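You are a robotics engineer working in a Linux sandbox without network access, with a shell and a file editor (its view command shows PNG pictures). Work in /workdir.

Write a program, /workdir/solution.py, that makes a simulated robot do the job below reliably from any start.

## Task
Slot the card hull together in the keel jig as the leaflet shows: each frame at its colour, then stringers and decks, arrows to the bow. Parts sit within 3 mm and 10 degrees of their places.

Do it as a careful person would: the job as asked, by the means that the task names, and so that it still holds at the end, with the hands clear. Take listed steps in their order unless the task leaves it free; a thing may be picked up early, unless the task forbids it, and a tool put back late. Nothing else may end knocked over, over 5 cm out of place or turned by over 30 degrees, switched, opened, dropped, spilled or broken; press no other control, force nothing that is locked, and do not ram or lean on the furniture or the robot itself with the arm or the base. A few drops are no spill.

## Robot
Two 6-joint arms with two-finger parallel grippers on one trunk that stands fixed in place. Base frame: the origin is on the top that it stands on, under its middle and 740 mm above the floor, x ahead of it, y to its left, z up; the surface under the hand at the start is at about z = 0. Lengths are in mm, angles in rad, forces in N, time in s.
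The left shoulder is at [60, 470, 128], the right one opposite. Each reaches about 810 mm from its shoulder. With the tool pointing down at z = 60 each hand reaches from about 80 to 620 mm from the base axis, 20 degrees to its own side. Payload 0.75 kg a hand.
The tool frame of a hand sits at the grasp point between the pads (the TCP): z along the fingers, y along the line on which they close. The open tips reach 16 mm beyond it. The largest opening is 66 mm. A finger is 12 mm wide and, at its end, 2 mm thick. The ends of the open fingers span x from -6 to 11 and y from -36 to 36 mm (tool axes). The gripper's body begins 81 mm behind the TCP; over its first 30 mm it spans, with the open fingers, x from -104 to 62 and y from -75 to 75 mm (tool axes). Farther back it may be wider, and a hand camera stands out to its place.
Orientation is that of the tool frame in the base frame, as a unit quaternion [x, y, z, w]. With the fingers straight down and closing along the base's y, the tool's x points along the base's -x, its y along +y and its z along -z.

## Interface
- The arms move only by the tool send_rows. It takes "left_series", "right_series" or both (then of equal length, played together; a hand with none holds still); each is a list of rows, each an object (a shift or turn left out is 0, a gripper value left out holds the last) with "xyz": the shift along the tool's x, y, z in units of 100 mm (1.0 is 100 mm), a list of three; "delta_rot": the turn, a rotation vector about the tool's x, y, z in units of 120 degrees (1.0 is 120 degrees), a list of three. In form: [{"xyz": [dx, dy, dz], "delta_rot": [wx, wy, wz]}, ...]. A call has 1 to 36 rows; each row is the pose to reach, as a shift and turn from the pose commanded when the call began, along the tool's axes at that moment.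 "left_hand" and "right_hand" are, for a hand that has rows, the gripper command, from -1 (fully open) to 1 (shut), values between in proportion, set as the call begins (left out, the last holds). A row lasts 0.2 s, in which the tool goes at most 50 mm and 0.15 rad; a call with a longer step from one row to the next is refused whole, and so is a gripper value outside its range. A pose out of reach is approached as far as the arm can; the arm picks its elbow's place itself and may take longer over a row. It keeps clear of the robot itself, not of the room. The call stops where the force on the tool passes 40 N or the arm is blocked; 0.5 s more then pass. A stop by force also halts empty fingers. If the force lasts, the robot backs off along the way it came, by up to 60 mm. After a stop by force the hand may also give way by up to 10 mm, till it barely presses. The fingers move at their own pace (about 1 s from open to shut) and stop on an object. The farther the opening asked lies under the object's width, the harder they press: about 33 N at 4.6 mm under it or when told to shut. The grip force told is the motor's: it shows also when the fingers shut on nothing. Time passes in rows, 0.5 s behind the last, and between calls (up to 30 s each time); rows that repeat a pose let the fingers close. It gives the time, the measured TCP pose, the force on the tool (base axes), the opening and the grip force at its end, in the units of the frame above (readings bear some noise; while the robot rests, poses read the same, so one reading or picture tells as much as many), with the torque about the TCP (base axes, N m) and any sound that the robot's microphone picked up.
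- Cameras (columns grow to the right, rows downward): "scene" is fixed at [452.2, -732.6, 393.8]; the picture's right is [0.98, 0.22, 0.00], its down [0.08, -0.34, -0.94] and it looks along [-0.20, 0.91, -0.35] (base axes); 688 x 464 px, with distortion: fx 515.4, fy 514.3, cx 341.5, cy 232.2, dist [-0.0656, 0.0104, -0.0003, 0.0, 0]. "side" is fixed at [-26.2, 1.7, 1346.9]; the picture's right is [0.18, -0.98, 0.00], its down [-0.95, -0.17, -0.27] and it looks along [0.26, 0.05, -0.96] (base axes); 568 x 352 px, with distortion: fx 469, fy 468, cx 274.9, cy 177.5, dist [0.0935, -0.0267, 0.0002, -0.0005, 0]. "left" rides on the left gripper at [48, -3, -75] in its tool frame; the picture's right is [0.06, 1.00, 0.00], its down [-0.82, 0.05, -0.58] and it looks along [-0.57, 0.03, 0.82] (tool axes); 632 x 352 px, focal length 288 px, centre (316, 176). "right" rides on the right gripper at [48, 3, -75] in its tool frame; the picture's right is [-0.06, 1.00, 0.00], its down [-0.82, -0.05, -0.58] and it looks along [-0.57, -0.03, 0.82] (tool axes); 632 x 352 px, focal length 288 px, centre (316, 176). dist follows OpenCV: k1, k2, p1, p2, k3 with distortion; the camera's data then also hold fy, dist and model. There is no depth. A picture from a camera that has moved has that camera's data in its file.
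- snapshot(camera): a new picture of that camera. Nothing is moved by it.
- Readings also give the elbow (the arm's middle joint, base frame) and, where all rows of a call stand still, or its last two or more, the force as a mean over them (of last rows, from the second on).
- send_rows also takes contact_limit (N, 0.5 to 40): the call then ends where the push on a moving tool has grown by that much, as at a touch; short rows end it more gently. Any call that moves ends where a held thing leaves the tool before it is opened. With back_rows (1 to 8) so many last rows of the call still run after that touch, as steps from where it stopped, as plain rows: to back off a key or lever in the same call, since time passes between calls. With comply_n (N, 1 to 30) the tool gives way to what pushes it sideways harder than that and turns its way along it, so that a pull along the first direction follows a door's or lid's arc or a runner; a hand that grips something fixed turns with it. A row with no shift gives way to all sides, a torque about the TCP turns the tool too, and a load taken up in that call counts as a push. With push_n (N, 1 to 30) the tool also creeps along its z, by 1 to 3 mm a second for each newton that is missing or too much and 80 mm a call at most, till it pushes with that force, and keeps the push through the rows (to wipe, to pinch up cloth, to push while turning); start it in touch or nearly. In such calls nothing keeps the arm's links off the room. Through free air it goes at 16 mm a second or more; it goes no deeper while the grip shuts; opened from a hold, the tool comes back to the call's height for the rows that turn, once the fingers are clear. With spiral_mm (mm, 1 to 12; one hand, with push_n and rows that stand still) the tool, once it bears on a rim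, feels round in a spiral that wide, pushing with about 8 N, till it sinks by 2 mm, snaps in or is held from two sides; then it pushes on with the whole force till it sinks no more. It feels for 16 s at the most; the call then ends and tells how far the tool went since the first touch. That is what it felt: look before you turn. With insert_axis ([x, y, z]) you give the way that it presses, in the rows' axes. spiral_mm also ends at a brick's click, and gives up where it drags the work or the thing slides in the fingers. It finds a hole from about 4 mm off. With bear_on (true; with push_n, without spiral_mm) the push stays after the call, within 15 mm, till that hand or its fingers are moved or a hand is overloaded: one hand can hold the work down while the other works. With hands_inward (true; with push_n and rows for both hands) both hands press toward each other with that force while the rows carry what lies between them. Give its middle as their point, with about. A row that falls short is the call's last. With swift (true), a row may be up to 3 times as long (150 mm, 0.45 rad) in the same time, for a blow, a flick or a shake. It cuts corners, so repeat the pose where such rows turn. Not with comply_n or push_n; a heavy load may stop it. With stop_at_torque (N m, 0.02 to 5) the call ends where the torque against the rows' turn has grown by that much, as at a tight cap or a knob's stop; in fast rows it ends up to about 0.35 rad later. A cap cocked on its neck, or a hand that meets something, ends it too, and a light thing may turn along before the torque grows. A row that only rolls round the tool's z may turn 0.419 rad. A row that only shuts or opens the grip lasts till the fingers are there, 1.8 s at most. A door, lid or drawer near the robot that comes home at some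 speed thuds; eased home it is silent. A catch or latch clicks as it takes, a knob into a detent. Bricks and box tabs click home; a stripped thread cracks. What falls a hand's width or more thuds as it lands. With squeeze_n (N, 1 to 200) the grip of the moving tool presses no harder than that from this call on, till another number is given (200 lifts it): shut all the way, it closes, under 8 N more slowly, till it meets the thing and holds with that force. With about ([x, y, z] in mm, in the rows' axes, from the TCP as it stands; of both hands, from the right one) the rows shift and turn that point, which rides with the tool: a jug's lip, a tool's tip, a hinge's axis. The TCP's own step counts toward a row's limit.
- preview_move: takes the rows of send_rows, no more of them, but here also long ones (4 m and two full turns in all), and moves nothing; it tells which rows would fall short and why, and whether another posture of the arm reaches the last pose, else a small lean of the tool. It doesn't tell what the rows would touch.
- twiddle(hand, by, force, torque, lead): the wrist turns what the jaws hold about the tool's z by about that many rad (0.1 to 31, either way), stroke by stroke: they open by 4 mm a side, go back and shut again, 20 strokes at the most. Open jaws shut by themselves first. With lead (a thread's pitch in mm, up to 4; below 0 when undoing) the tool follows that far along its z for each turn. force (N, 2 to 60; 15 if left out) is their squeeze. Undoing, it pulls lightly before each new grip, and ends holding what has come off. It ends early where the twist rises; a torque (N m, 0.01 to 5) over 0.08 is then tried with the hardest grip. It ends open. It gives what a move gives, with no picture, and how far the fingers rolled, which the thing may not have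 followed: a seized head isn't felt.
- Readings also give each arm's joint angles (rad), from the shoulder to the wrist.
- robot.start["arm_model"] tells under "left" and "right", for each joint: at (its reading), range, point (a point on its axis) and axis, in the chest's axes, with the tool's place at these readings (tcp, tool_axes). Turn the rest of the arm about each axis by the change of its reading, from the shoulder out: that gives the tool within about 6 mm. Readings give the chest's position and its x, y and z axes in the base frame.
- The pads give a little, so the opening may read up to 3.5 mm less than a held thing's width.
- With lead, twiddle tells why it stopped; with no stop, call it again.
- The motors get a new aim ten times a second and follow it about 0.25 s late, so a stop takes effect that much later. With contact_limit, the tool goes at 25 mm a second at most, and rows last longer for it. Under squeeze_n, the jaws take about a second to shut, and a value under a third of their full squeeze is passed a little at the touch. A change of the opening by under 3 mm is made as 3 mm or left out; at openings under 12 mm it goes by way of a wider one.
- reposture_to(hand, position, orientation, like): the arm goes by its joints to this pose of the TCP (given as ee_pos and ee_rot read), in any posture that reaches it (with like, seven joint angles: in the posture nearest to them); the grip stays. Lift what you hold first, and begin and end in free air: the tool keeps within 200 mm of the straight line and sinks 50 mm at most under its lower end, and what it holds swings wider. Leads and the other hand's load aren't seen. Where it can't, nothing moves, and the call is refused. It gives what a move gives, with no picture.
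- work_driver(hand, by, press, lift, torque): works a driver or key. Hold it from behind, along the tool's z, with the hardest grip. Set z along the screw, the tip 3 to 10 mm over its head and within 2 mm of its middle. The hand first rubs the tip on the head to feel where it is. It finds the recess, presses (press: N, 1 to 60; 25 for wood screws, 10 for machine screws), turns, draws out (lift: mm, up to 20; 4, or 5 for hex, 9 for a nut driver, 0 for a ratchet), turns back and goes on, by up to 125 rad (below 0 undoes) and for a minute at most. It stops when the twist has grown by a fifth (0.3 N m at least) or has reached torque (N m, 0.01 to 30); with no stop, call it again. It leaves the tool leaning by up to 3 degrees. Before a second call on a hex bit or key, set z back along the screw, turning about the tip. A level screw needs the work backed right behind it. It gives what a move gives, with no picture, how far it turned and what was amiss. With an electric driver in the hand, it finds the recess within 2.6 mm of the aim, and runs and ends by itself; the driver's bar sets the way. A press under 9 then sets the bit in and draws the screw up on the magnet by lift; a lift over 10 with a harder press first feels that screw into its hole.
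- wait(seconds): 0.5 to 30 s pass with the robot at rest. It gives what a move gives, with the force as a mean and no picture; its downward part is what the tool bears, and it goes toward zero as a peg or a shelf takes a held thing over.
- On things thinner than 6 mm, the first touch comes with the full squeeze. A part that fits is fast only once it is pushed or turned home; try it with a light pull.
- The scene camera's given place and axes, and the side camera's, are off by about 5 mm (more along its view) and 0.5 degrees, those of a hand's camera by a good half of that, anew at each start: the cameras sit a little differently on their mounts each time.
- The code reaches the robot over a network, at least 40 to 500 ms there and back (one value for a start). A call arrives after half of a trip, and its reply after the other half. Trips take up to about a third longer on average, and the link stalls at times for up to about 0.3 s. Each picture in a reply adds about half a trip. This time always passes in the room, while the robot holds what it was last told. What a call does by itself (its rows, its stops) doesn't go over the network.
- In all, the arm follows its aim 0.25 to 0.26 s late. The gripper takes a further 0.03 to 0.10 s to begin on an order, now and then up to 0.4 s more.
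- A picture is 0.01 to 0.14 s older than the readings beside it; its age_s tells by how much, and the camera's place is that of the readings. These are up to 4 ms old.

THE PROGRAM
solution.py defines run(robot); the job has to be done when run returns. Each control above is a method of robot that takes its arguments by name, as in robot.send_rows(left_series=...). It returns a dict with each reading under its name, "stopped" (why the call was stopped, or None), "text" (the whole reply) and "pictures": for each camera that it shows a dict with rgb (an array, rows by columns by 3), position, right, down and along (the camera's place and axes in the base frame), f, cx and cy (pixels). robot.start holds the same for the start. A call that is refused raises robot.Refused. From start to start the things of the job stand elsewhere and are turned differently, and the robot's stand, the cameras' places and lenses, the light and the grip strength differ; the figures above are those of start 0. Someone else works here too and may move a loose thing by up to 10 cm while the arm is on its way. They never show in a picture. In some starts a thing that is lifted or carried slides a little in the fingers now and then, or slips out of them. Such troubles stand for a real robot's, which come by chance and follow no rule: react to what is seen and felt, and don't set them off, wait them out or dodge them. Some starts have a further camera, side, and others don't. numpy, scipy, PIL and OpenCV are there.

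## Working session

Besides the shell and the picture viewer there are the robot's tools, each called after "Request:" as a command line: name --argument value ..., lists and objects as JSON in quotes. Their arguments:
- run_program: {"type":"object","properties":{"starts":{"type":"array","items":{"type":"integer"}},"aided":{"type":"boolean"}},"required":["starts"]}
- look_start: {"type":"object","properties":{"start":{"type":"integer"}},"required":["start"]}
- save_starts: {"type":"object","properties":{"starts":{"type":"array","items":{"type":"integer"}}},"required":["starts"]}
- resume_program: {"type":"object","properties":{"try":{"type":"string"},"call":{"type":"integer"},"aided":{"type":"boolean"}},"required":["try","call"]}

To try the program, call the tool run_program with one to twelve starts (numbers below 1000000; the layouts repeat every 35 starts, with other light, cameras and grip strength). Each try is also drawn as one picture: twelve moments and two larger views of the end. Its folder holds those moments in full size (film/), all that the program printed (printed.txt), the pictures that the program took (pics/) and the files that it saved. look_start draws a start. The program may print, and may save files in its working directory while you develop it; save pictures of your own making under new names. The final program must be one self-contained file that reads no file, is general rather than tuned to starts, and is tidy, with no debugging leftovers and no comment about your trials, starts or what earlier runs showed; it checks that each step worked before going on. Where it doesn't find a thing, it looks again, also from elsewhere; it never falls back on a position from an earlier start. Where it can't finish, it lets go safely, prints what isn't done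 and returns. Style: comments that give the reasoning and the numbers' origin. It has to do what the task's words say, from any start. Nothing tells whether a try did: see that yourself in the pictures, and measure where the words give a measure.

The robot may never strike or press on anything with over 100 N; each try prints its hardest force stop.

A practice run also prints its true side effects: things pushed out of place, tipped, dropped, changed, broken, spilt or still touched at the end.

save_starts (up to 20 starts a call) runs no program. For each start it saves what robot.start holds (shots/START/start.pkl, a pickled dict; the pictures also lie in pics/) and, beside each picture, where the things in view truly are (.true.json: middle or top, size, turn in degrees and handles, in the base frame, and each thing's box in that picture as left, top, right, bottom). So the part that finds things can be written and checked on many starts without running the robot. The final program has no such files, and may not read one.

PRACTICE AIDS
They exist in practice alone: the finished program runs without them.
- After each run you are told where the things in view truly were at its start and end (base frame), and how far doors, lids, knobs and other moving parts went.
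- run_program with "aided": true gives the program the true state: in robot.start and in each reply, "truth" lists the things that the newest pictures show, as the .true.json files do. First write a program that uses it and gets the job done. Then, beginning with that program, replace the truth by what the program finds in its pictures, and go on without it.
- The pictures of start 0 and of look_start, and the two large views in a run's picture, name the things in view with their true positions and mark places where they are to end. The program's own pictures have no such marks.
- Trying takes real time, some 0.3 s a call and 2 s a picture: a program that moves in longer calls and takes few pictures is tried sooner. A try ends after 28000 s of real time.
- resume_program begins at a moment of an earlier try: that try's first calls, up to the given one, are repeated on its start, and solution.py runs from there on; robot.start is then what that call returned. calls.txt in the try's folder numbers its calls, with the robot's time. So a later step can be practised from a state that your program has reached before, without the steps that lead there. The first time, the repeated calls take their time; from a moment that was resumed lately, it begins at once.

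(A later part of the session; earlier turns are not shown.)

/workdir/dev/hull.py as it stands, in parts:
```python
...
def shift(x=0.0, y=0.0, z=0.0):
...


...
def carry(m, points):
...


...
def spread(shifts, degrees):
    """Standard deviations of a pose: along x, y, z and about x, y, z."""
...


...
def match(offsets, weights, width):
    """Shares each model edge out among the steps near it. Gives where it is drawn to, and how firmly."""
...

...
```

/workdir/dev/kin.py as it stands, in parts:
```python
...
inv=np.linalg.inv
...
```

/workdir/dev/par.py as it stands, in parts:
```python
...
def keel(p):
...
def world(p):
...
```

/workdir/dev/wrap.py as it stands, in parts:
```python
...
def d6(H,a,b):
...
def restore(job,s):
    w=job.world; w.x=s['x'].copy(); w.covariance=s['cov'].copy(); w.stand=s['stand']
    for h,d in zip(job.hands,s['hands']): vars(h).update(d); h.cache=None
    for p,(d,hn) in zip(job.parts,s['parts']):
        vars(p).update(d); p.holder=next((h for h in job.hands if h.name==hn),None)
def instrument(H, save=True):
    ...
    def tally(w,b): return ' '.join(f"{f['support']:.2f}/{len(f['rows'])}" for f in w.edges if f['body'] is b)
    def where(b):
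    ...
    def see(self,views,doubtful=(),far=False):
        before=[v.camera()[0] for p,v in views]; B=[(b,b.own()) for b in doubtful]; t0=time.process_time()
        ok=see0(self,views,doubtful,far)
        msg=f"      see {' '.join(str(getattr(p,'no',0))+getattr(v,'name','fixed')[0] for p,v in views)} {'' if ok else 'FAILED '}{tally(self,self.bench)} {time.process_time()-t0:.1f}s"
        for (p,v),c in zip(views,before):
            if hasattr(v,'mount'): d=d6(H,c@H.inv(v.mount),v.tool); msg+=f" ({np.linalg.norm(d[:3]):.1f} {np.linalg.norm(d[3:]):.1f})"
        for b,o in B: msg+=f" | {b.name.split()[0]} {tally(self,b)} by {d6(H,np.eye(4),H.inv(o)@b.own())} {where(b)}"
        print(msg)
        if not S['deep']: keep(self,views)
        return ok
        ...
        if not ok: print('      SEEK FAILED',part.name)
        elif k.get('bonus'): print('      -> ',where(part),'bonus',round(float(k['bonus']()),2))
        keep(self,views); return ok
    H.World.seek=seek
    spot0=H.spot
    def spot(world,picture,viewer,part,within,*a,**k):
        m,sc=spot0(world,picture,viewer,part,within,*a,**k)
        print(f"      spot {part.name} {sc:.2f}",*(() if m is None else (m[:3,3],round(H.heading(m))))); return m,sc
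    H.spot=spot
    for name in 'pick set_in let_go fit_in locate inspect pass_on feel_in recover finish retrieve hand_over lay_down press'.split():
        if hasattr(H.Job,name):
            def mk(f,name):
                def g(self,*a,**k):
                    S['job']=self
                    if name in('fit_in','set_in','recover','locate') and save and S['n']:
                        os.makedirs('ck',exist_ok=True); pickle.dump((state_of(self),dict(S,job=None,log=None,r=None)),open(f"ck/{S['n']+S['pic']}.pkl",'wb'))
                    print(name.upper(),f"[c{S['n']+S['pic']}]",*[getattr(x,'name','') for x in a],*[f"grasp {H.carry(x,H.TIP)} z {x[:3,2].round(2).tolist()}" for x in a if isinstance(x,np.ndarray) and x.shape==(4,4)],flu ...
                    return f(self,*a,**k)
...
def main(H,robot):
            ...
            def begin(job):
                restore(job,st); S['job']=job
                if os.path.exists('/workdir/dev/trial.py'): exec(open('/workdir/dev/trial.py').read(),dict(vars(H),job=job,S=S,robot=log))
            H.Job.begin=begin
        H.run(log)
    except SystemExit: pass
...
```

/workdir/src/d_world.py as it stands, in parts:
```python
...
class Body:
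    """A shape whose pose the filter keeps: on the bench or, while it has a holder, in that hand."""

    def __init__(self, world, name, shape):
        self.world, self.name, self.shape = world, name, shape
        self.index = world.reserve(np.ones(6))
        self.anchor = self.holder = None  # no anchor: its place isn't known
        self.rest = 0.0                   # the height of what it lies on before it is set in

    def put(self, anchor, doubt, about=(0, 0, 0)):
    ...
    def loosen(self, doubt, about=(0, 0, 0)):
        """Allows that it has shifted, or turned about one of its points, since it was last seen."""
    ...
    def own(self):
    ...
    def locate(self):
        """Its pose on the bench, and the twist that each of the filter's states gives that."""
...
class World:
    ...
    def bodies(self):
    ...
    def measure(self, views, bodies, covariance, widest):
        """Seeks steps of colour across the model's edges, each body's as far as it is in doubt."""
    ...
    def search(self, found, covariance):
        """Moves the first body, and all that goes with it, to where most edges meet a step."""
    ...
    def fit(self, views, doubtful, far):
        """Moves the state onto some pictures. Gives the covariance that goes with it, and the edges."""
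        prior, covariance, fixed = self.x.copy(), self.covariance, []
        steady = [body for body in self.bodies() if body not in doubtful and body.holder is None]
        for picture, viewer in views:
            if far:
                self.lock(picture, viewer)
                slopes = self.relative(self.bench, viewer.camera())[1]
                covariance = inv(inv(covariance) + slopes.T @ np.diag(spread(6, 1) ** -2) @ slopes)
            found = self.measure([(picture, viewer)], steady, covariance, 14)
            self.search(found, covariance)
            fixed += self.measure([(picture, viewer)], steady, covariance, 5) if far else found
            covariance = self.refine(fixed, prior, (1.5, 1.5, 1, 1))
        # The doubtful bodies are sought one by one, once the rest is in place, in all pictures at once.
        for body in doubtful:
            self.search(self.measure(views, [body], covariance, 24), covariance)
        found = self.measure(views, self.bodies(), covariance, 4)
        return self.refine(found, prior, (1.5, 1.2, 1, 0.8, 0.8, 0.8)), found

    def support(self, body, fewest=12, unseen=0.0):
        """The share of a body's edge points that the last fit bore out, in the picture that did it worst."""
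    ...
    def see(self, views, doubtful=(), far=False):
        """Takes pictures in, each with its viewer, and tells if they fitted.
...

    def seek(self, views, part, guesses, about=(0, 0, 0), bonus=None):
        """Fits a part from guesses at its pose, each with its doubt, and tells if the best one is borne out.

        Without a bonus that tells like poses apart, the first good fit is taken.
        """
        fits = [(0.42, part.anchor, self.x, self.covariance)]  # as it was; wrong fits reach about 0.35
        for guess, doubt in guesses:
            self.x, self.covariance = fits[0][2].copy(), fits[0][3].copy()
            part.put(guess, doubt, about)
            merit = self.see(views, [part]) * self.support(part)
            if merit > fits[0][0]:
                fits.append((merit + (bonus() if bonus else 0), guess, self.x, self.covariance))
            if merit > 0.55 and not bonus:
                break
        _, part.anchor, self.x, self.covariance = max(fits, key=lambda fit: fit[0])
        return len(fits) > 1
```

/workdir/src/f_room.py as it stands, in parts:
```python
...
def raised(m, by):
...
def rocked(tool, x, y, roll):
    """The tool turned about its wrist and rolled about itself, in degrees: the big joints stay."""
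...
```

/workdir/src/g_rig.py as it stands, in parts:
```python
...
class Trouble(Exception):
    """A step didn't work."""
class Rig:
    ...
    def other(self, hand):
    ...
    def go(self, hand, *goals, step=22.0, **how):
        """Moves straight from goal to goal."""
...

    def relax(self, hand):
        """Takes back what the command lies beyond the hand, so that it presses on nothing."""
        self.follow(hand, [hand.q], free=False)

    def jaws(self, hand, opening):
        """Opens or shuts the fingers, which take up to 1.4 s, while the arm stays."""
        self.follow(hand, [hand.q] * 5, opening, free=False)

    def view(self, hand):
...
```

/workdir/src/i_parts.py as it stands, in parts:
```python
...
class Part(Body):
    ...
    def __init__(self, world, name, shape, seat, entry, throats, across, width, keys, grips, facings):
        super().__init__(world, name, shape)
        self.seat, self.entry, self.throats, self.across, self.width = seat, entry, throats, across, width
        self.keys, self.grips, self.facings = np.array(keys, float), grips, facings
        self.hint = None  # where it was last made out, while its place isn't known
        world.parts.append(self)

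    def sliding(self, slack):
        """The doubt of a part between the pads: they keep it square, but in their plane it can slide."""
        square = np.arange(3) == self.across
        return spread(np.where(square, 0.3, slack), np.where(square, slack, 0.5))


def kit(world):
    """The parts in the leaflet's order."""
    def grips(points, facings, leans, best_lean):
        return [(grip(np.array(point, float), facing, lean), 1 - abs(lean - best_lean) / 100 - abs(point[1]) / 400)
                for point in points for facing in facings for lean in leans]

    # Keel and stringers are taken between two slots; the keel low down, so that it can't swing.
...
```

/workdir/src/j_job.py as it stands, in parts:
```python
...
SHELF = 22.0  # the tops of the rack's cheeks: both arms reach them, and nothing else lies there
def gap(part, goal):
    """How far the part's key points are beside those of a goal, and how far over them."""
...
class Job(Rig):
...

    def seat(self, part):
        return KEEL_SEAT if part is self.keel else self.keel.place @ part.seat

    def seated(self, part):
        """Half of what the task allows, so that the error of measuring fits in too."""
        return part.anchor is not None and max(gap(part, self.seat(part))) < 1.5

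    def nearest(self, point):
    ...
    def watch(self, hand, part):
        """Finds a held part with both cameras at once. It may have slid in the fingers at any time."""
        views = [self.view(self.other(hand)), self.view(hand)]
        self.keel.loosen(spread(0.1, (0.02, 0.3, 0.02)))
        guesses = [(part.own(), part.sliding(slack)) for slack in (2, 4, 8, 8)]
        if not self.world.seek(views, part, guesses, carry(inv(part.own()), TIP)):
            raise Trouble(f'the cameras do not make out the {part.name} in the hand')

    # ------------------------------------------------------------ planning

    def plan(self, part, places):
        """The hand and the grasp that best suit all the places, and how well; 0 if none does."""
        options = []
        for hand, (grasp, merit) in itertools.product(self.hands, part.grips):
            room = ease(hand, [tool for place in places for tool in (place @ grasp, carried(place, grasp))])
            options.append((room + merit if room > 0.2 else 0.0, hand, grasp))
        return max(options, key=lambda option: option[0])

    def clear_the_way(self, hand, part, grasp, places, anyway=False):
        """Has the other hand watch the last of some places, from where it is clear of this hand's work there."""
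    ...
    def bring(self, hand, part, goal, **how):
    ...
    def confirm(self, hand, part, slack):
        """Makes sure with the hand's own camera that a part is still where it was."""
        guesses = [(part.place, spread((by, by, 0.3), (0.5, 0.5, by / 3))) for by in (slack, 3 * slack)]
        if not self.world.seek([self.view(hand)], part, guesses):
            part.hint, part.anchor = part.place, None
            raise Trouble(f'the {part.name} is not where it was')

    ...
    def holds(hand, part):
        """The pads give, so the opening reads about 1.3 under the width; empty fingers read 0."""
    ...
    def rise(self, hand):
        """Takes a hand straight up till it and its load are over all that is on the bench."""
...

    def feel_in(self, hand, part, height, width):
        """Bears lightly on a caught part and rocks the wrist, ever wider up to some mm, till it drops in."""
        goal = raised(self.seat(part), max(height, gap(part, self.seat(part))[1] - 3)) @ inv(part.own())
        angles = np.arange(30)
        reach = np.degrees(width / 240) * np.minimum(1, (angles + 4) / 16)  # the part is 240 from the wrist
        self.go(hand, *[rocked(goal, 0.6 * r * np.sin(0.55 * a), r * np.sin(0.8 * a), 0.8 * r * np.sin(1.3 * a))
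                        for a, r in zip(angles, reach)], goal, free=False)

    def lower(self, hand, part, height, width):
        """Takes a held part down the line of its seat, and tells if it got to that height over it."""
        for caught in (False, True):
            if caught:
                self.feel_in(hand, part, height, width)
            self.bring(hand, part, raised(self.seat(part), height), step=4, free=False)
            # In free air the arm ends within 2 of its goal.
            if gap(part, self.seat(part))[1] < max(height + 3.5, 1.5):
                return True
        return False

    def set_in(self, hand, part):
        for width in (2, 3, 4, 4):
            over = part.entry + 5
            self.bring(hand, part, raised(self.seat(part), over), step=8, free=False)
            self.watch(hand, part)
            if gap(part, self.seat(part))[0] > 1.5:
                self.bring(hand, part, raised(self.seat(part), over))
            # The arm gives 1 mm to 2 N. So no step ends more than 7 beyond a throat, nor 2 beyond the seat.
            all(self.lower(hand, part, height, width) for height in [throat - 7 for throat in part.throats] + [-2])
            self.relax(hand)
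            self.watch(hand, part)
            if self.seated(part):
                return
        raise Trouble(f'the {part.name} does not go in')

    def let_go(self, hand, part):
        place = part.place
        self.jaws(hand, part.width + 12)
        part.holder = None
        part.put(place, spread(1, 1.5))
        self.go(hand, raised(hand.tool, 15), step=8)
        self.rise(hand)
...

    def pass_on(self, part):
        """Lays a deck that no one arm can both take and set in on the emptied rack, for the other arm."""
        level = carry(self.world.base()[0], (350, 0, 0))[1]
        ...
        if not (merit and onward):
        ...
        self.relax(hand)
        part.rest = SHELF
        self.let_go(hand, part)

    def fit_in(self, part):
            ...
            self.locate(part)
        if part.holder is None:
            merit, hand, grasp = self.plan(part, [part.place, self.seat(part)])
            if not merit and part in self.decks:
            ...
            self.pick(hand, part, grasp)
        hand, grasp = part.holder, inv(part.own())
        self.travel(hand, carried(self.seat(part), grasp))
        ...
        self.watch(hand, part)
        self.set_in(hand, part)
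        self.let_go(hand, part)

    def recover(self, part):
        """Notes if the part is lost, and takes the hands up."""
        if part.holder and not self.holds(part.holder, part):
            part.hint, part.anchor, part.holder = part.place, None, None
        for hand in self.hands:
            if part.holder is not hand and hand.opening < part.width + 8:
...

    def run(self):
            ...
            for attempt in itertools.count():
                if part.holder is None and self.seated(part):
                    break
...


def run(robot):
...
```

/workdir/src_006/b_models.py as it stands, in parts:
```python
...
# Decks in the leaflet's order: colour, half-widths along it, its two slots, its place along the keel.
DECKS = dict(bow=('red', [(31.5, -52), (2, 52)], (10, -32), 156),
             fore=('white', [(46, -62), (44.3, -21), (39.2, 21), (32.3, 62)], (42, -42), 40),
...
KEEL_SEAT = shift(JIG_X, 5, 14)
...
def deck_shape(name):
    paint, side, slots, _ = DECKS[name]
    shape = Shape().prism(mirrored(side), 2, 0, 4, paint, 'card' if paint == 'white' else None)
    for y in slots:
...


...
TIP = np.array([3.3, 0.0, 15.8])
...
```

```bash
cd /workdir; for s in 5 13; do awk '/SET_IN.*black/,/LET_GO.*black/' runs/007_start$s/printed.txt | cut -c1-175; done;  awk '/SET_IN.*pink/,/LET_GO.*pink/' runs/007_start13/printed.txt | cut -c1-175; awk '/FIT_IN.*near str/,/FIT_IN.*bow/' runs/007_start5/printed.txt | cut -c1-190
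```

```text
SET_IN [c273] right black frame
   352.9 c274 r  4 to [-135.1 -185.6  122.6] miss [0.6 0.6 0.  0.2 0.  0.2] open 3.1 F [1. 3. 7.]
      see 105l 106r 0.76/430 0.71/390 0.1s (0.2 0.1) (0.1 0.1) | black 0.84/51 0.70/69 by [-0.2 -0.1  0.2 -0.1  0.4 -0. ] off [ 1.   0.7 55.2  0.1  0.3  0.1]
   355.7 c277 r  7 to [-135.3 -185.6  102.3] miss [-0.2  0.8 -0.8 -0.   0.3  0. ] open 3.1 F [1. 3. 7.]
   357.6 c278 r  6 to [-135.3 -185.6   82.3] miss [-0.7  3.8 10.2  1.  -0.6  0.1] open 3.1 F [-4.  4. 24.]
FEEL_IN [c278] right black frame  
   364.8 c279 r 32 to [-135.3 -185.6   89.7] miss [-0.9  2.4  3.   0.6 -0.2  0.4] open 3.1 F [-5.  0. 12.]
   366.3 c280 r  4 to [-135.3 -185.6   82.3] miss [-1.   3.4 10.1  1.4 -0.5  0.1] open 3.1 F [-7. -2. 24.]
   367.1 c281 r  1 to [-136.4 -182.2   92.4] miss [-0.5 -0.1  0.4  0.  -0.  -0.1] open 3.1 F [-2. -5. -3.]
      see 107l 108r 0.76/421 0.70/175 0.1s (0.7 0.1) (0.6 0.3) | black 0.79/35 0.68/71 by [-0.  -0.5  0.6 -0.5 -0.2 -0.8] off [-0.5  4.2 26.4  1.  -0.1 -0.9]
   369.6 c284 r  5 to [-135.3 -185.7  121.7] miss [-1.   1.1  0.4  0.4  0.2  0.2] open 3.1 F [ 0.  0. -9.]
      see 109l 110r 0.76/431 0.70/389 0.2s (0.7 0.1) (0.9 0.2) | black 0.83/52 0.71/68 by [ 0.7 -0.2 -0.5 -0.2 -1.3  0.1] off [-0.4  1.9 55.2  0.2 -1.8  0.3]
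   371.4 c287 r  2 to [-134.7 -185.8  122.8] miss [-1.2  0.8  0.9  0.2 -0.1 -0.1] open 3.1 F [-1. -0. -9.]
   373.5 c288 r  7 to [-134.7 -185.8  102.8] miss [ 0.   1.1 -1.   0.1 -0.   0.2] open 3.1 F [-1.  3.  6.]
   375.4 c289 r  6 to [-134.7 -185.8   82.8] miss [-0.5  2.3  8.6  1.  -0.6 -0.2] open 3.1 F [-4.  0. 24.]
FEEL_IN [c289] right black frame  
   382.5 c290 r 32 to [-134.7 -185.8   88.6] miss [ 0.2  2.3 -1.2 -0.1  0.2 -0.1] open 3.1 F [-1. -4.  1.]
   383.8 c291 r  3 to [-134.7 -185.8   82.8] miss [ 0.1  2.1  2.1  0.3  0.3 -0.1] open 3.1 F [1. 4. 5.]
   385.7 c292 r  6 to [-134.7 -185.8   65.8] miss [-0.2  1.4  1.7  0.2  0.1  0.2] open 3.1 F [-0.  4. 13.]
   386.6 c293 r  1 to [-134.8 -184.3   67.4] miss [-0.   0.   0.2  0.   0.   0. ] open 3.1 F [-1. -8. -2.]
      see 111l 112r 0.76/423 0.61/139 0.2s (0.6 0.1) (1.8 0.1) | black 0.73/20 0.59/71 by [-0.9  0.1  1.2  0.2  0.  -0.1] off [ 0.5  1.3 -0.1  0.4 -0.1  0.2]
LET_GO [c295] right black frame
SET_IN [c313] right black frame
   426.6 c314 r  4 to [-135.9 -185.5  123.6] miss [ 0.5  0.4 -0.  -0.2 -0.2  0.2] open 3.1 F [-0.  3.  6.]
      see 117l 118r 0.74/442 0.73/526 0.1s (0.1 0.0) (0.3 0.0) | black 0.82/48 0.71/59 by [-0.2 -0.1  0.3 -0.1  0.6 -0.1] off [ 0.7  0.5 54.9 -0.2  0.6  0.2]
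   429.3 c317 r  7 to [-136.4 -185.5  103.1] miss [-0.1 -0.2 -1.   0.1  0.1  0.2] open 3.1 F [0. 3. 6.]
   431.2 c318 r  6 to [-136.4 -185.5   83.1] miss [-0.1  0.2  7.1  0.5 -0.4 -0. ] open 3.1 F [-5. -0. 21.]
FEEL_IN [c318] right black frame  
   438.2 c319 r 32 to [-136.4 -185.5   87.3] miss [ 0.3  0.3 -1.8 -0.3  0.2 -0.1] open 3.1 F [ -3. -11.   1.]
   439.3 c320 r  2 to [-136.4 -185.5   83.1] miss [ 0.3  0.1 -0.3  0.1  0.2 -0.1] open 3.1 F [1. 6. 3.]
   441.2 c321 r  6 to [-136.4 -185.5   66.1] miss [ 0.2 -0.4  2.5  0.1 -0.2 -0. ] open 3.1 F [-2.  0. 12.]
   442.0 c322 r  1 to [-136.2 -185.9   68.6] miss [-0.1  0.1  0.  -0.   0.   0. ] open 3.1 F [-2.  0.  0.]
      see 119l 120r 0.75/435 0.72/194 0.2s (0.1 0.0) (0.5 0.1) | black 0.72/21 0.63/61 by [ 0.1 -0.3 -0.2 -0.2 -0.5 -0.7] off [ 0.4  0.2  0.2 -0.1 -0.7 -0.7]
LET_GO [c324] right black frame
SET_IN [c280] right pink frame
   381.1 c281 r  4 to [-132.  -143.6  125.3] miss [-0.2  0.2  0.  -0.2 -0.3  0. ] open 2.9 F [-0.  3.  7.]
      see 106l 107r 0.73/456 0.74/476 0.2s (0.1 0.0) (0.1 0.0) | pink 0.74/65 0.78/61 by [ 0.  -0.3  0.2 -0.4 -0.1 -0.1] off [ 0.6 -0.2 54.7 -0.5 -0.3 -0. ]
   383.7 c284 r  6 to [-132.  -143.7  105.2] miss [ 0.7  0.4  0.2 -0.2 -0.2 -0.2] open 2.9 F [-1. -0.  5.]
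   385.7 c285 r  7 to [-132.  -143.7   85.2] miss [ 0.4  0.4  6.9  0.3 -0.3 -0.3] open 2.9 F [-3.  1. 17.]
FEEL_IN [c285] right pink frame  
   392.8 c286 r 32 to [-132.  -143.7   89.2] miss [-0.4 -1.1 -4.8 -0.5  0.3 -0.1] open 2.9 F [-1. -5.  0.]
   393.9 c287 r  2 to [-132.  -143.7   85.2] miss [-0.1 -0.3 -1.2  0.  -0.1  0. ] open 2.9 F [ 3. 16. -1.]
   395.6 c288 r  5 to [-132.  -143.7   68.2] miss [-0.  -0.2  2.3 -0.  -0.5 -0.3] open 2.9 F [-0.  4. 10.]
   396.4 c289 r  1 to [-132.  -143.8   70.5] miss [-0.2 -0.  -0.1 -0.   0.  -0. ] open 2.9 F [ 1.  9. -0.]
      see 108l 109r 0.73/436 0.74/243 0.2s (0.2 0.0) (0.3 0.1) | pink 0.70/33 0.59/60 by [-0.  -0.1 -0.1 -0.1  0.1  0. ] off [ 0.3  0.1 -0.  -0.  -0.4 -0.2]
LET_GO [c291] right pink frame
FIT_IN [c329] near stringer
   427.6 c330 r  4 to [-281.5 -181.3  171.8] miss [-0.5  0.8  1.6 -0.   0.2 -0. ] open 65.9 F [-4. 13.  0.]
PICK [c330] left near stringer  grasp [0. 0. 8.] z [0.0, 0.0, -1.0]
   430.5 c331 l 11 to [105.5  -3.3 103.8] miss [ 0.7  1.9  1.5  0.  -0.2  0.1] open 65.9 F [-21.  23.  -7.]
      see 126l 0.72/596 0.1s (0.8 0.1) | near 0.81/99 by [ 0.   0.1  0.  -0.   0.   0.1] at [106.1   0.1   5.8] 0.1
   432.7 c333 l  6 to [105.5  -3.3  54.6] miss [ 0.1  0.   0.4  0.3 -0.  -0.1] open 22.2 F [ 5. -4.  6.]
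      see 127l 0.70/376 0.1s (0.4 0.0) | near 0.79/123 by [-0.   0.   0.1 -0.  -0.  -0. ] at [106.1   0.1   5.8] 0.1
   434.8 c335 l  5 to [105.5  -3.2  29.6] miss [-0.9 -0.6  0.5 -0.2 -0.1  0. ] open 22.2 F [ 4. -6.  6.]
      see 128l 0.68/302 0.0s (0.3 0.1)
   436.8 c337 l  5 to [104.3  -2.6  30.4] miss [ 0.7 -0.   0.   0.1 -0.1 -0. ] open 2.7 F [ 2. -3. -1.]
   438.5 c338 l  5 to [105.   -2.6  55.4] miss [-0.7  0.5 -2.4 -0.1  0.3 -0. ] open 2.7 F [-1.  1. -9.]
   440.4 c339 l  6 to [104.3  -2.1 113.8] miss [-0.4 -0.4  0.7  0.1  0.1 -0.2] open 2.7 F [-10.  11.  -9.]
   443.7 c340 l 13 to [-140.1  -41.3  112.5] miss [-0.2 -0.5 -1.1 -0.   0.3  0. ] open 2.7 F [  6. -22.   2.]
   444.6 c341 r  1 to [-281.5 -181.3  171.8] miss [-0.3  1.1 -0.8  0.2  0.2  0. ] open 65.9 F [-1.  1.  6.]
      see 129r 130l 0.69/270 0.71/553 0.2s (0.5 0.1) (0.5 0.1) | near 0.60/98 0.73/110 by [0.  0.3 0.8 0.  0.  0.2] off [-0.9  1.1 37.9  0.1  0.3  0.1]
SET_IN [c343] left near stringer
   446.9 c344 l  4 to [-140.1  -41.6   94.6] miss [-0.1 -1.7 -0.7 -0.1  0.  -0. ] open 2.7 F [ 1. -3.  6.]
      see 131r 132l 0.68/312 0.72/482 0.2s (0.2 0.0) (0.2 0.0) | near 0.58/105 0.76/126 by [-0.1 -0.5  0.1 -0.2  0.2  0. ] off [-0.6 -0.6 20.3 -0.2  0.3  0.1]
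   449.3 c347 l  5 to [-140.1  -41.2   78.5] miss [-0.4 -0.8  0.7  0.   0.1  0.1] open 2.7 F [ 2. -4.  8.]
   450.6 c348 l  3 to [-140.1  -41.2   71.5] miss [ 0.  -0.5  1.1 -0.2  0.1 -0.1] open 2.7 F [ 0. -3. 10.]
   451.5 c349 l  1 to [-140.   -41.7   72.7] miss [-0.1 -0.1 -0.1  0.  -0.   0. ] open 2.7 F [-1.  6. -1.]
      see 133r 134l 0.69/301 0.71/370 0.2s (0.6 0.1) (0.5 0.3) | near 0.64/100 0.78/108 by [-0.   0.2  0.1  0.2  0.1  0.2] off [-0.1  1.  -0.6 -0.1  0.6  0. ]
LET_GO [c351] left near stringer
   453.9 c352 l  5 to [-139.7  -40.3   72.9] miss [-0.5 -1.6  0.2 -0.1 -0.  -0. ] open 16.0 F [-0. -3.  0.]
   455.2 c353 l  3 to [-140.1  -41.9   88. ] miss [ 1.1 -1.5 -1.   0.1 -0.  -0.2] open 16.0 F [ -0.   2. -10.]
   456.5 c354 l  3 to [-139.1  -43.4  113.8] miss [-0.  -0.2 -0.5 -0.   0.   0. ] open 16.0 F [ -1.   1. -10.]
      see 135r 136l 0.67/317 0.73/556 0.2s (0.3 0.0) (0.2 0.1) | near 0.66/104 0.78/123 by [-0.1 -0.2  0.5  0.1  0.3 -0. ] off [-0.1  0.8 -0.1  0.1  0.9  0. ]
FIT_IN [c356] bow deck
```

```bash
cd /workdir; cat dev/jl.py | head -40; cat dev/fitplay.py | head -40
```

```text
# joint log: commanded and read joints for each call
from hull import *; from kin import load; import sys,pickle
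np.set_printoptions(suppress=True,linewidth=220,precision=1)
def joint_log(d):
    L=load(d); st=L[0][2]; w=World(); H={n:Hand(w,n,st) for n in('left','right')}; sent={}; out=[]; c=0
    for n,k,r in L[1:]:
        if n=='note': continue
        c+=1
        if n=='snapshot' or 'refused' in r: continue
        for name,h in H.items():
            q0=h.q.copy(); h.take(r); rows=None
            if n=='reposture_to' and k['hand']==name: sent[name]=pose(from_quaternion(k['orientation']),k['position']); rows=[sent[name]]
            elif name+'_series' in k and sent.get(name) is not None:
                rows=[sent[name]@pose(rotation(np.radians(120)*np.array(x['delta_rot'])),100*np.array(x['xyz'])) for x in k[name+'_series']]; sent[name]=rows[-1]
            if rows is not None:
                if r['stopped'] or 'out of reach' in r['text']: sent[name]=None; continue
                qs=[]; q=q0
                for m in rows:
                    q=h.chain.inverse(m,q); qs.append(q)
                    if q is None: break
                if q is None: continue
                out.append(dict(c=c,name=name,q0=q0,qc=np.array(qs),q=h.q.copy(),t=r['time'],F=np.array(r[name+'_force']),play=h.chain.play(h.q),chain=h.chain,k=k,read=h.read))
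            elif norm(h.q-q0)>0: out.append(dict(c=c,name=name,idle=True,q0=q0,q=h.q.copy(),t=r['time']))
    return out
if __name__=='__main__':
    for o in joint_log(sys.argv[1])[int(sys.argv[2]):int(sys.argv[3])]:
        if o.get('idle'): print('    idle',o['c'],o['name'][0],1000*(o['q']-o['q0'])); continue
        m,h=o['play']; print(o['c'],o['name'][0],len(o['qc']),'moved',1000*(o['q']-o['q0']),'e-mid',1000*(o['q']-o['qc'][-1]-m),'half',(1000*h[1]).round(1),'F',o['F'].round())
from jl import *
import glob
np.set_printoptions(suppress=True,linewidth=220,precision=2)
def levers(ch,q):
    tool,P,A=ch.forward(q); com=carry(tool,(-5,0,-120)); wr=carry(tool,(0,0,-200))
    g=lambda p: np.cross(A,p-P)[:,2]*-1   # drop per rad
    return g(com), g(P[2])*np.array([0,1,0,0,0,0]), g(wr), np.vstack([np.cross(A,tool[:3,3]-P).T,A.T])
D=[]
for d in sys.argv[1:]:
    for o in joint_log(d):
        if o.get('idle') or len(o['qc'])<2 and '006' in d: continue
        qc=o['qc']; mv=o['q']-o['q0']
        if len(qc)>3:
            # direction at the end
            k=len(qc)-1
            while k>0 and norm(qc[k]-qc[k-1])<1e-4: k-=1
            last=qc[k]-qc[k-1] if k>1 else mv
        else: last=mv
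        way=np.where((np.abs(mv)>0.004)&(np.sign(mv)==np.sign(last))&(np.abs(last)>0.0015),np.sign(last),0)
        if o['read'][2,3]<100 and '005' not in d and o['F'][2]>8: continue
        D.append((o,way,d))
print(len(D))
S=np.diag([1/.45]*3+[1/.002]*3)
def design(o,way):
    gh,ge,gw,J=levers(o['chain'],o['q']); X=[]; names=[]
    E=np.eye(6)
    for i in range(6):
        X.append(E[i]*way[i]); names.append(f'half{i}')
    for i in (1,2,3,4):
        X.append(E[i]*gh[i]/100); names.append(f'mid{i}*g')
        X.append(E[i]*way[i]*abs(gh[i])/100); names.append(f'half{i}*g')
    X.append(E[1]*ge[1]/100); names.append('mid1*elbow'); X.append(E[1]*way[1]*ge[1]/100); names.append('half1*elbow')
    for i in (1,2,4): X.append(E[i]); names.append(f'mid{i}')
    X=np.array(X).T/1000; y=o['q']-o['qc'][-1]
    W=S@J; free=W[:,way==0]
    Pm=np.eye(6)-free@np.linalg.pinv(free) if free.size else np.eye(6)
    m,h=o['play']
    return Pm@W@X,Pm@W@y,names,(way!=0).sum(),Pm@W@(y-m+way*h)
for tag in sorted({d.split('/')[-1][:3] for _,_,d in D})+['0']:
    R=[design(o,w) for o,w,d in D if w.any() and d.split('/')[-1].startswith(tag)]
```

```bash
cd /workdir/dev; python3 jl.py ../runs/007_start5 0 1000 | grep -v idle | awk '$1>=268 && $1<=293'; cat > t8.py <<'E'
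# statistics of misses at the end of calls, by kind of move
from jl import *
import re
for d in sys.argv[1:]:
    T=open(d+'/printed.txt').read().split('\n'); sec=''; R={}
    for l in T:
        if l[:1].isupper(): sec=l.split()[0]; k=0
        m=re.match(r'\s+[\d.]+ c(\d+) (.) +(\d+) to \[(.*?)\] miss \[(.*?)\] open (\S+) F \[(.*?)\]',l)
        if m:
            k+=1; to,miss,F=(np.array(m.group(i).split(),float) for i in(4,5,7))
            if sec=='SET_IN' and k<=3 and int(m.group(3))>3 and miss[2]<3 and 3<F[2]<10: R.setdefault(m.group(2),[]).append(miss)
    for h,v in R.items(): v=np.array(v); print(d[-12:],h,len(v),'mean',v.mean(0).round(2).tolist(),'sd',v.std(0).round(2).tolist())
E
python3 t8.py ../runs/007_*
```

```text
268 r 5 moved [  0.1 -10.6 -62.7  10.8  67.4 -32.5] e-mid [ 1.  22.7  9.5  3.1 -2.4  2.1] half 22.7 F [-0. -3. -9.]
269 r 6 moved [  -1.5   35.4 -264.8   12.1  210.3  -94.5] e-mid [ -0.  -23.3  14.4   7.2  -6.9   3. ] half 22.7 F [ -9. -30.  -7.]
270 r 11 moved [ 154.  -847.1 1368.5  -65.6 -421.1  371.3] e-mid [-7.9 13.5 -7.7  2.3  3.5 -5.5] half 16.6 F [ 3. 17.  1.]
271 l 6 moved [ -348.1   451.3  -496.2   884.3   230.5 -1338.4] e-mid [  5.2 -24.9  18.9  -1.7  -7.9   4.1] half 18.9 F [-8. 12. -3.]
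274 r 4 moved [  8.4  24.   49.  -18.4 -65.8  41.7] e-mid [ -5.2 -19.1  -4.8   4.3  -1.2  -5.8] half 16.6 F [1. 3. 7.]
277 r 7 moved [  4.6  31.4  37.3 -18.4 -55.9  42. ] e-mid [ -4.7 -15.1  -8.3   9.4   2.8  -6.9] half 16.5 F [1. 3. 7.]
278 r 6 moved [  8.9  14.3  20.1 -29.3 -40.7  43.8] e-mid [  4.  -33.6 -20.2  -1.5  18.2  -0.2] half 16.6 F [-4.  4. 24.]
279 r 32 moved [ -2.5  -2.4   0.3   8.4   4.2 -14.7] e-mid [  6.1 -23.2  -8.2  -6.4   1.7   4.6] half 16.6 F [-5.  0. 12.]
280 r 4 moved [  2.1  -1.8   5.4  -7.6 -11.2  18. ] e-mid [  8.2 -37.8 -14.5  -0.7  11.1   3.1] half 16.6 F [-7. -2. 24.]
281 r 1 moved [ 1.4 -0.9 -0.4  0.4  2.2  2.4] e-mid [ 0.7 -2.4  2.4  1.3  2.3  2.8] half 16.6 F [-2. -5. -3.]
284 r 5 moved [ -3.4 -50.5 -43.8  31.   80.5 -80.9] e-mid [  2.4  12.4  11.9   1.6 -10.3   0.9] half 16.5 F [ 0.  0. -9.]
287 r 2 moved [-17.5  -3.4 -10.6  33.9   4.9 -28.9] e-mid [ 5.8 14.1  9.4 -3.2 -2.6  8.6] half 16.6 F [-1. -0. -9.]
288 r 7 moved [ -3.6  31.9  39.1 -16.6 -65.6  28.4] e-mid [  2.9 -15.5  -5.8   1.9  -1.1  -1.1] half 16.6 F [-1.  3.  6.]
289 r 6 moved [  6.   13.9  24.  -23.4 -41.1  46.2] e-mid [  7.  -34.  -14.4  -3.1  15.1   9.2] half 16.6 F [-4.  0. 24.]
290 r 32 moved [ -7.1  15.3 -10.   15.7   7.2 -22.2] e-mid [ 1.5 -7.9 -0.5  0.8  5.7  3.2] half 16.6 F [-1. -4.  1.]
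291 r 3 moved [ -1.    0.4   8.6  -1.4 -13.9   6.8] e-mid [ -3.6  -5.4 -15.8  11.2   8.3  -6.2] half 16.6 F [1. 4. 5.]
292 r 6 moved [  2.1  28.4  30.1 -23.2 -51.4  31.3] e-mid [ -2.1 -20.4 -10.1   6.2   5.   -7.4] half 16.6 F [-0.  4. 13.]
293 r 1 moved [ 0.  -0.4 -0.3  0.2  0.6 -0.4] e-mid [ 0.1 -2.1  2.2  0.9  1.1  1. ] half 16.6 F [-1. -8. -2.]
s/007_start0 l 26 mean [-0.02, 0.71, -1.0, 0.18, 0.01, -0.02] sd [0.31, 0.57, 0.64, 0.13, 0.12, 0.13]
s/007_start0 r 6 mean [0.43, 0.8, 0.2, 0.02, -0.1, -0.03] sd [0.56, 0.64, 0.61, 0.15, 0.12, 0.14]
/007_start13 l 27 mean [0.11, -0.02, -0.25, 0.04, 0.02, 0.02] sd [0.63, 0.53, 0.68, 0.14, 0.13, 0.15]
/007_start13 r 6 mean [0.18, 0.28, -0.53, -0.07, -0.13, 0.0] sd [0.34, 0.23, 0.67, 0.14, 0.12, 0.15]
/007_start30 l 21 mean [-0.09, 0.32, -0.51, 0.01, -0.01, -0.11] sd [0.49, 0.47, 0.36, 0.15, 0.09, 0.15]
/007_start30 r 9 mean [-0.13, 0.18, -1.07, -0.01, 0.11, -0.07] sd [0.4, 0.41, 0.69, 0.21, 0.15, 0.16]
s/007_start5 l 20 mean [-0.1, -0.68, 0.18, -0.05, 0.03, 0.05] sd [0.73, 0.64, 0.85, 0.14, 0.15, 0.14]
s/007_start5 r 7 mean [-0.24, 0.13, -1.17, 0.04, 0.01, 0.03] sd [0.44, 0.7, 0.75, 0.18, 0.15, 0.09]
```

```bash
cd /workdir; python3 - <<'E'
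p='src/d_world.py'; s=open(p).read()
s=s.replace('''    """A shape whose pose the filter keeps: on the bench or, while it has a holder, in that hand."""''',
'''    """A shape whose pose the filter keeps: on the bench or, if it has a holder, in that hand or body."""''')
s=s.replace('''        steady = [body for body in self.bodies() if body not in doubtful and body.holder is None]
''','''        steady = [body for body in self.bodies() if body not in doubtful and body.holder is None]
''')
s=s.replace('''        for body in doubtful:
            self.search(self.measure(views, [body], covariance, 24), covariance)
''','''        for body in doubtful:
            riders = [rider for rider in self.bodies() if rider.holder is body and rider not in doubtful]
            self.search(self.measure(views, [body] + riders, covariance, 24), covariance)
''')
s=s.replace('''    def seek(self, views, part, guesses, about=(0, 0, 0), bonus=None):''','''    def seek(self, views, part, guesses, about=(0, 0, 0), bonus=None, also=()):''')
s=s.replace("self.see(views, [part]) * self.support(part)","self.see(views, [*also, part]) * self.support(part)")
open(p,'w').write(s)

p='src/b_models.py'; s=open(p).read()
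s=s.replace("paint, 'card' if paint == 'white' else None)","paint, 'flute')")
s=s.replace("bow=('red', [(31.5, -52), (2, 52)]","bow=('red', [(31.5, -52), (21, -11), (2, 52)]")
open(p,'w').write(s)

p='src/i_parts.py'; s=open(p).read()
s=s.replace('''        self.hint = None  # where it was last made out, while its place isn't known
        world.parts.append(self)
''','''        self.hint = None  # where it was last made out, while its place isn't known
        world.parts.append(self)

    @property
    def hand(self):
        return self.holder if isinstance(self.holder, Hand) else None

    def lose(self):
        self.hint, self.anchor, self.holder = self.place, None, None

    def pass_to(self, holder, doubt):
        """Leaves it where it is, but has it go with another holder from now on."""
        place, self.holder = self.place, holder
        self.put(inv(holder.locate()[0]) @ place if holder else place, doubt)
''')
open(p,'w').write(s)

p='src/j_job.py'; s=open(p).read()
s=s.replace('''    def seat(self, part):
        return KEEL_SEAT if part is self.keel else self.keel.place @ part.seat

    def seated(self, part):
        """Half of what the task allows, so that the error of measuring fits in too."""
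        return part.anchor is not None and max(gap(part, self.seat(part))) < 1.5
''','''    def seat(self, part, height=0.0):
        """Where a part belongs, or its way there at some height.

        The keel comes in from the bow, where its raked stem has room: the stern stop leaves it only 0.6.
        """
        if part is self.keel:
            return shift(0, np.clip(height / 4, 0, 4), height) @ KEEL_SEAT
        return raised(self.keel.place @ part.seat, height)

    def seated(self, part):
        """The task allows 3 mm. The slots see to that sideways, once a part is all the way down."""
        if part.anchor is None:
            return False
        beside, over = gap(part, self.seat(part))
        return beside < 3 and over < 1.8
''')
s=s.replace('''        views = [self.view(self.other(hand)), self.view(hand)]
        self.keel.loosen(spread(0.1, (0.02, 0.3, 0.02)))
        guesses = [(part.own(), part.sliding(slack)) for slack in (2, 4, 8, 8)]
        if not self.world.seek(views, part, guesses, carry(inv(part.own()), TIP)):
            raise Trouble(f'the cameras do not make out the {part.name} in the hand')
''','''        guesses = [(part.own(), part.sliding(slack)) for slack in (2, 4, 8, 8)]
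        if not self.seek_at_hull(hand, part, guesses, carry(inv(part.own()), TIP)):
            raise Trouble(f'the cameras do not make out the {part.name} in the hand')

    def seek_at_hull(self, hand, part, guesses, about=(0, 0, 0)):
        """Finds a part, and the hull with it: that rolls by a degree or two in the jig, and its parts in it."""
        views = [self.view(self.other(hand)), self.view(hand)]
        if part is self.keel:
            return self.world.seek(views, part, guesses, about)
        self.keel.loosen(spread((0.1, 0.2, 0.03), (0.01, 0.5, 0.02)))
        for rider in self.parts:
            if rider.holder is self.keel:
                rider.loosen(spread(0.05, 0.2))
        return self.world.seek(views, part, guesses, about, also=[self.keel])
''')
s=s.replace('''        guesses = [(part.place, spread((by, by, 0.3), (0.5, 0.5, by / 3))) for by in (slack, 3 * slack)]
        if not self.world.seek([self.view(hand)], part, guesses):
            part.hint, part.anchor = part.place, None
''','''        guesses = [(part.own(), spread((by, by, 0.3), (0.5, 0.5, by / 3))) for by in (slack, 3 * slack)]
        if not self.world.seek([self.view(hand)], part, guesses):
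            part.lose()
''')
s=s.replace('''            part.hint, part.anchor = part.place, None
            raise Trouble(f'the fingers did not''','''            part.lose()
            raise Trouble(f'the fingers did not''')
a=s.index('    def feel_in('); b=s.index('    def pass_on(')
s=s[:a]+'''    def feel_in(self, hand, part, height, width):
        """Takes a caught part off its edge and brings it down again with the wrist rocking by some mm."""
        caught = gap(part, self.seat(part))[1]
        reach = np.degrees(width / 240)  # the part is 240 from the wrist
        goals = [self.seat(part, caught + 2) @ inv(part.own())]
        for k in range(28):
            # It bears on with 4 mm at most. Three rates that don't divide each other visit all offsets.
            goal = self.seat(part, max(height, caught + max(1 - k / 2, -4))) @ inv(part.own())
            x, y, roll = reach * min(1, (k + 4) / 18) * np.sin(np.multiply((0.55, 0.8, 1.3), k))
            goals.append(rocked(goal, x, y, roll))
        self.go(hand, *goals, goal, free=False)

    def lower(self, hand, part, height, width):
        """Takes a held part down the line of its seat, and tells if it got to that height over it."""
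        for caught in (False, True):
            if caught:
                self.feel_in(hand, part, height, width)
            self.bring(hand, part, self.seat(part, height), step=4, free=False)
            # In free air the arm ends within 2 of its goal.
            if gap(part, self.seat(part))[1] < max(height + 3.5, 1.8):
                return True
        return False

    def set_in(self, hand, part):
        for width in (2, 3, 4, 4):
            over = part.entry + 5
            self.bring(hand, part, self.seat(part, over), step=8, free=False)
            self.watch(hand, part)
            if gap(part, self.seat(part, over))[0] > 1.5:
                self.bring(hand, part, self.seat(part, over))
            # The arm gives 1 mm to 2 N. So no step ends more than 7 beyond a throat, nor 2 beyond the seat.
            all(self.lower(hand, part, height, width) for height in [throat - 7 for throat in part.throats] + [-2])
            self.watch(hand, part)
            if self.seated(part):
                return
        raise Trouble(f'the {part.name} does not go in')

    def let_go(self, hand, part, onto=None):
        part.pass_to(onto, spread(1, 1.5))
        self.jaws(hand, part.width + 12)
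        self.go(hand, raised(hand.tool, 15), step=8)
        self.rise(hand)
        if not self.seek_at_hull(hand, part, [(part.own(), spread(slack, slack)) for slack in (1, 3)]):
            raise Trouble(f'the {part.name} is not where it was let go')

'''+s[b:]
s=s.replace('''        self.relax(hand)
        part.rest = SHELF''','''        part.rest = SHELF''')
s=s.replace("        if part.holder is None:\n            merit","        if part.hand is None:\n            merit")
s=s.replace("hand, grasp = part.holder, inv(part.own())","hand, grasp = part.hand, inv(part.own())")
s=s.replace("        self.set_in(hand, part)\n        self.let_go(hand, part)\n","        self.set_in(hand, part)\n        self.let_go(hand, part, None if part is self.keel else self.keel)\n")
s=s.replace('''        if part.holder and not self.holds(part.holder, part):
            part.hint, part.anchor, part.holder = part.place, None, None
''','''        if part.hand and not self.holds(part.hand, part):
            part.lose()
''')
s=s.replace("if part.holder is None and self.seated(part)","if part.hand is None and self.seated(part)")
open(p,'w').write(s)

p='src/g_rig.py'; s=open(p).read()
a=s.index('    def relax('); b=s.index('    def jaws(')
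s=s[:a]+s[b:]
open(p,'w').write(s)

p='dev/wrap.py'; s=open(p).read()
s=s.replace("p.holder=next((h for h in job.hands if h.name==hn),None)","p.holder=next((h for h in job.hands+job.parts if h.name==hn),None)")
s=s.replace("    H.spot=spot\n","    H.Job.run.__globals__['spot']=spot\n")
s=s.replace('''                restore(job,st); S['job']=job
''','''                restore(job,st); S['job']=job
                for p in job.parts[1:]:
                    if p.holder is None and job.seated(p): p.pass_to(job.keel,H.spread(.2,.4))
''')
s=s.replace("for b,o in B: msg+=f\" | {b.name.split()[0]} {tally(self,b)} by {d6(H,np.eye(4),H.inv(o)@b.own())} {where(b)}\"",
"for b,o in B: msg+=f\" | {b.name.split()[0]} {tally(self,b)} by {d6(H,np.eye(4),H.inv(o)@b.own())} {where(b)}\" if b is B[-1][0] else f\" | hull {d6(H,H.KEEL_SEAT,b.place)[[0,1,2,4]]}\"")
open(p,'w').write(s)
E
grep -n "holder" src/j_job.py src/g_rig.py; ./mkdev.sh; ls runs/007_start5/ck runs/007_start0/ck; echo "/workdir/runs/007_start5 356" > dev/resume.txt
```

```text
src/j_job.py:127:            if rider.holder is self.keel:
src/j_job.py:184:        part.holder = hand
src/j_job.py:197:                                                        for part in self.parts if part.holder is hand])
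src/j_job.py:289:            if part.holder is not hand and hand.opening < part.width + 8:
src/g_rig.py:22:        return [balls(other, other.tool, other.q)] + [balls_of(p, p.place) for p in self.world.parts if p.holder is other]
runs/007_start0/ck:
112.pkl
126.pkl
140.pkl
154.pkl
16.pkl
171.pkl
185.pkl
199.pkl
213.pkl
228.pkl
242.pkl
256.pkl
270.pkl
285.pkl
300.pkl
316.pkl
349.pkl
350.pkl
354.pkl
368.pkl
383.pkl
397.pkl
40.pkl
411.pkl
445.pkl
54.pkl
68.pkl
84.pkl
98.pkl

runs/007_start5/ck:
102.pkl
116.pkl
130.pkl
145.pkl
159.pkl
16.pkl
174.pkl
189.pkl
203.pkl
217.pkl
231.pkl
245.pkl
259.pkl
273.pkl
300.pkl
315.pkl
32.pkl
329.pkl
343.pkl
356.pkl
406.pkl
418.pkl
419.pkl
423.pkl
427.pkl
431.pkl
45.pkl
454.pkl
60.pkl
74.pkl
88.pkl
```

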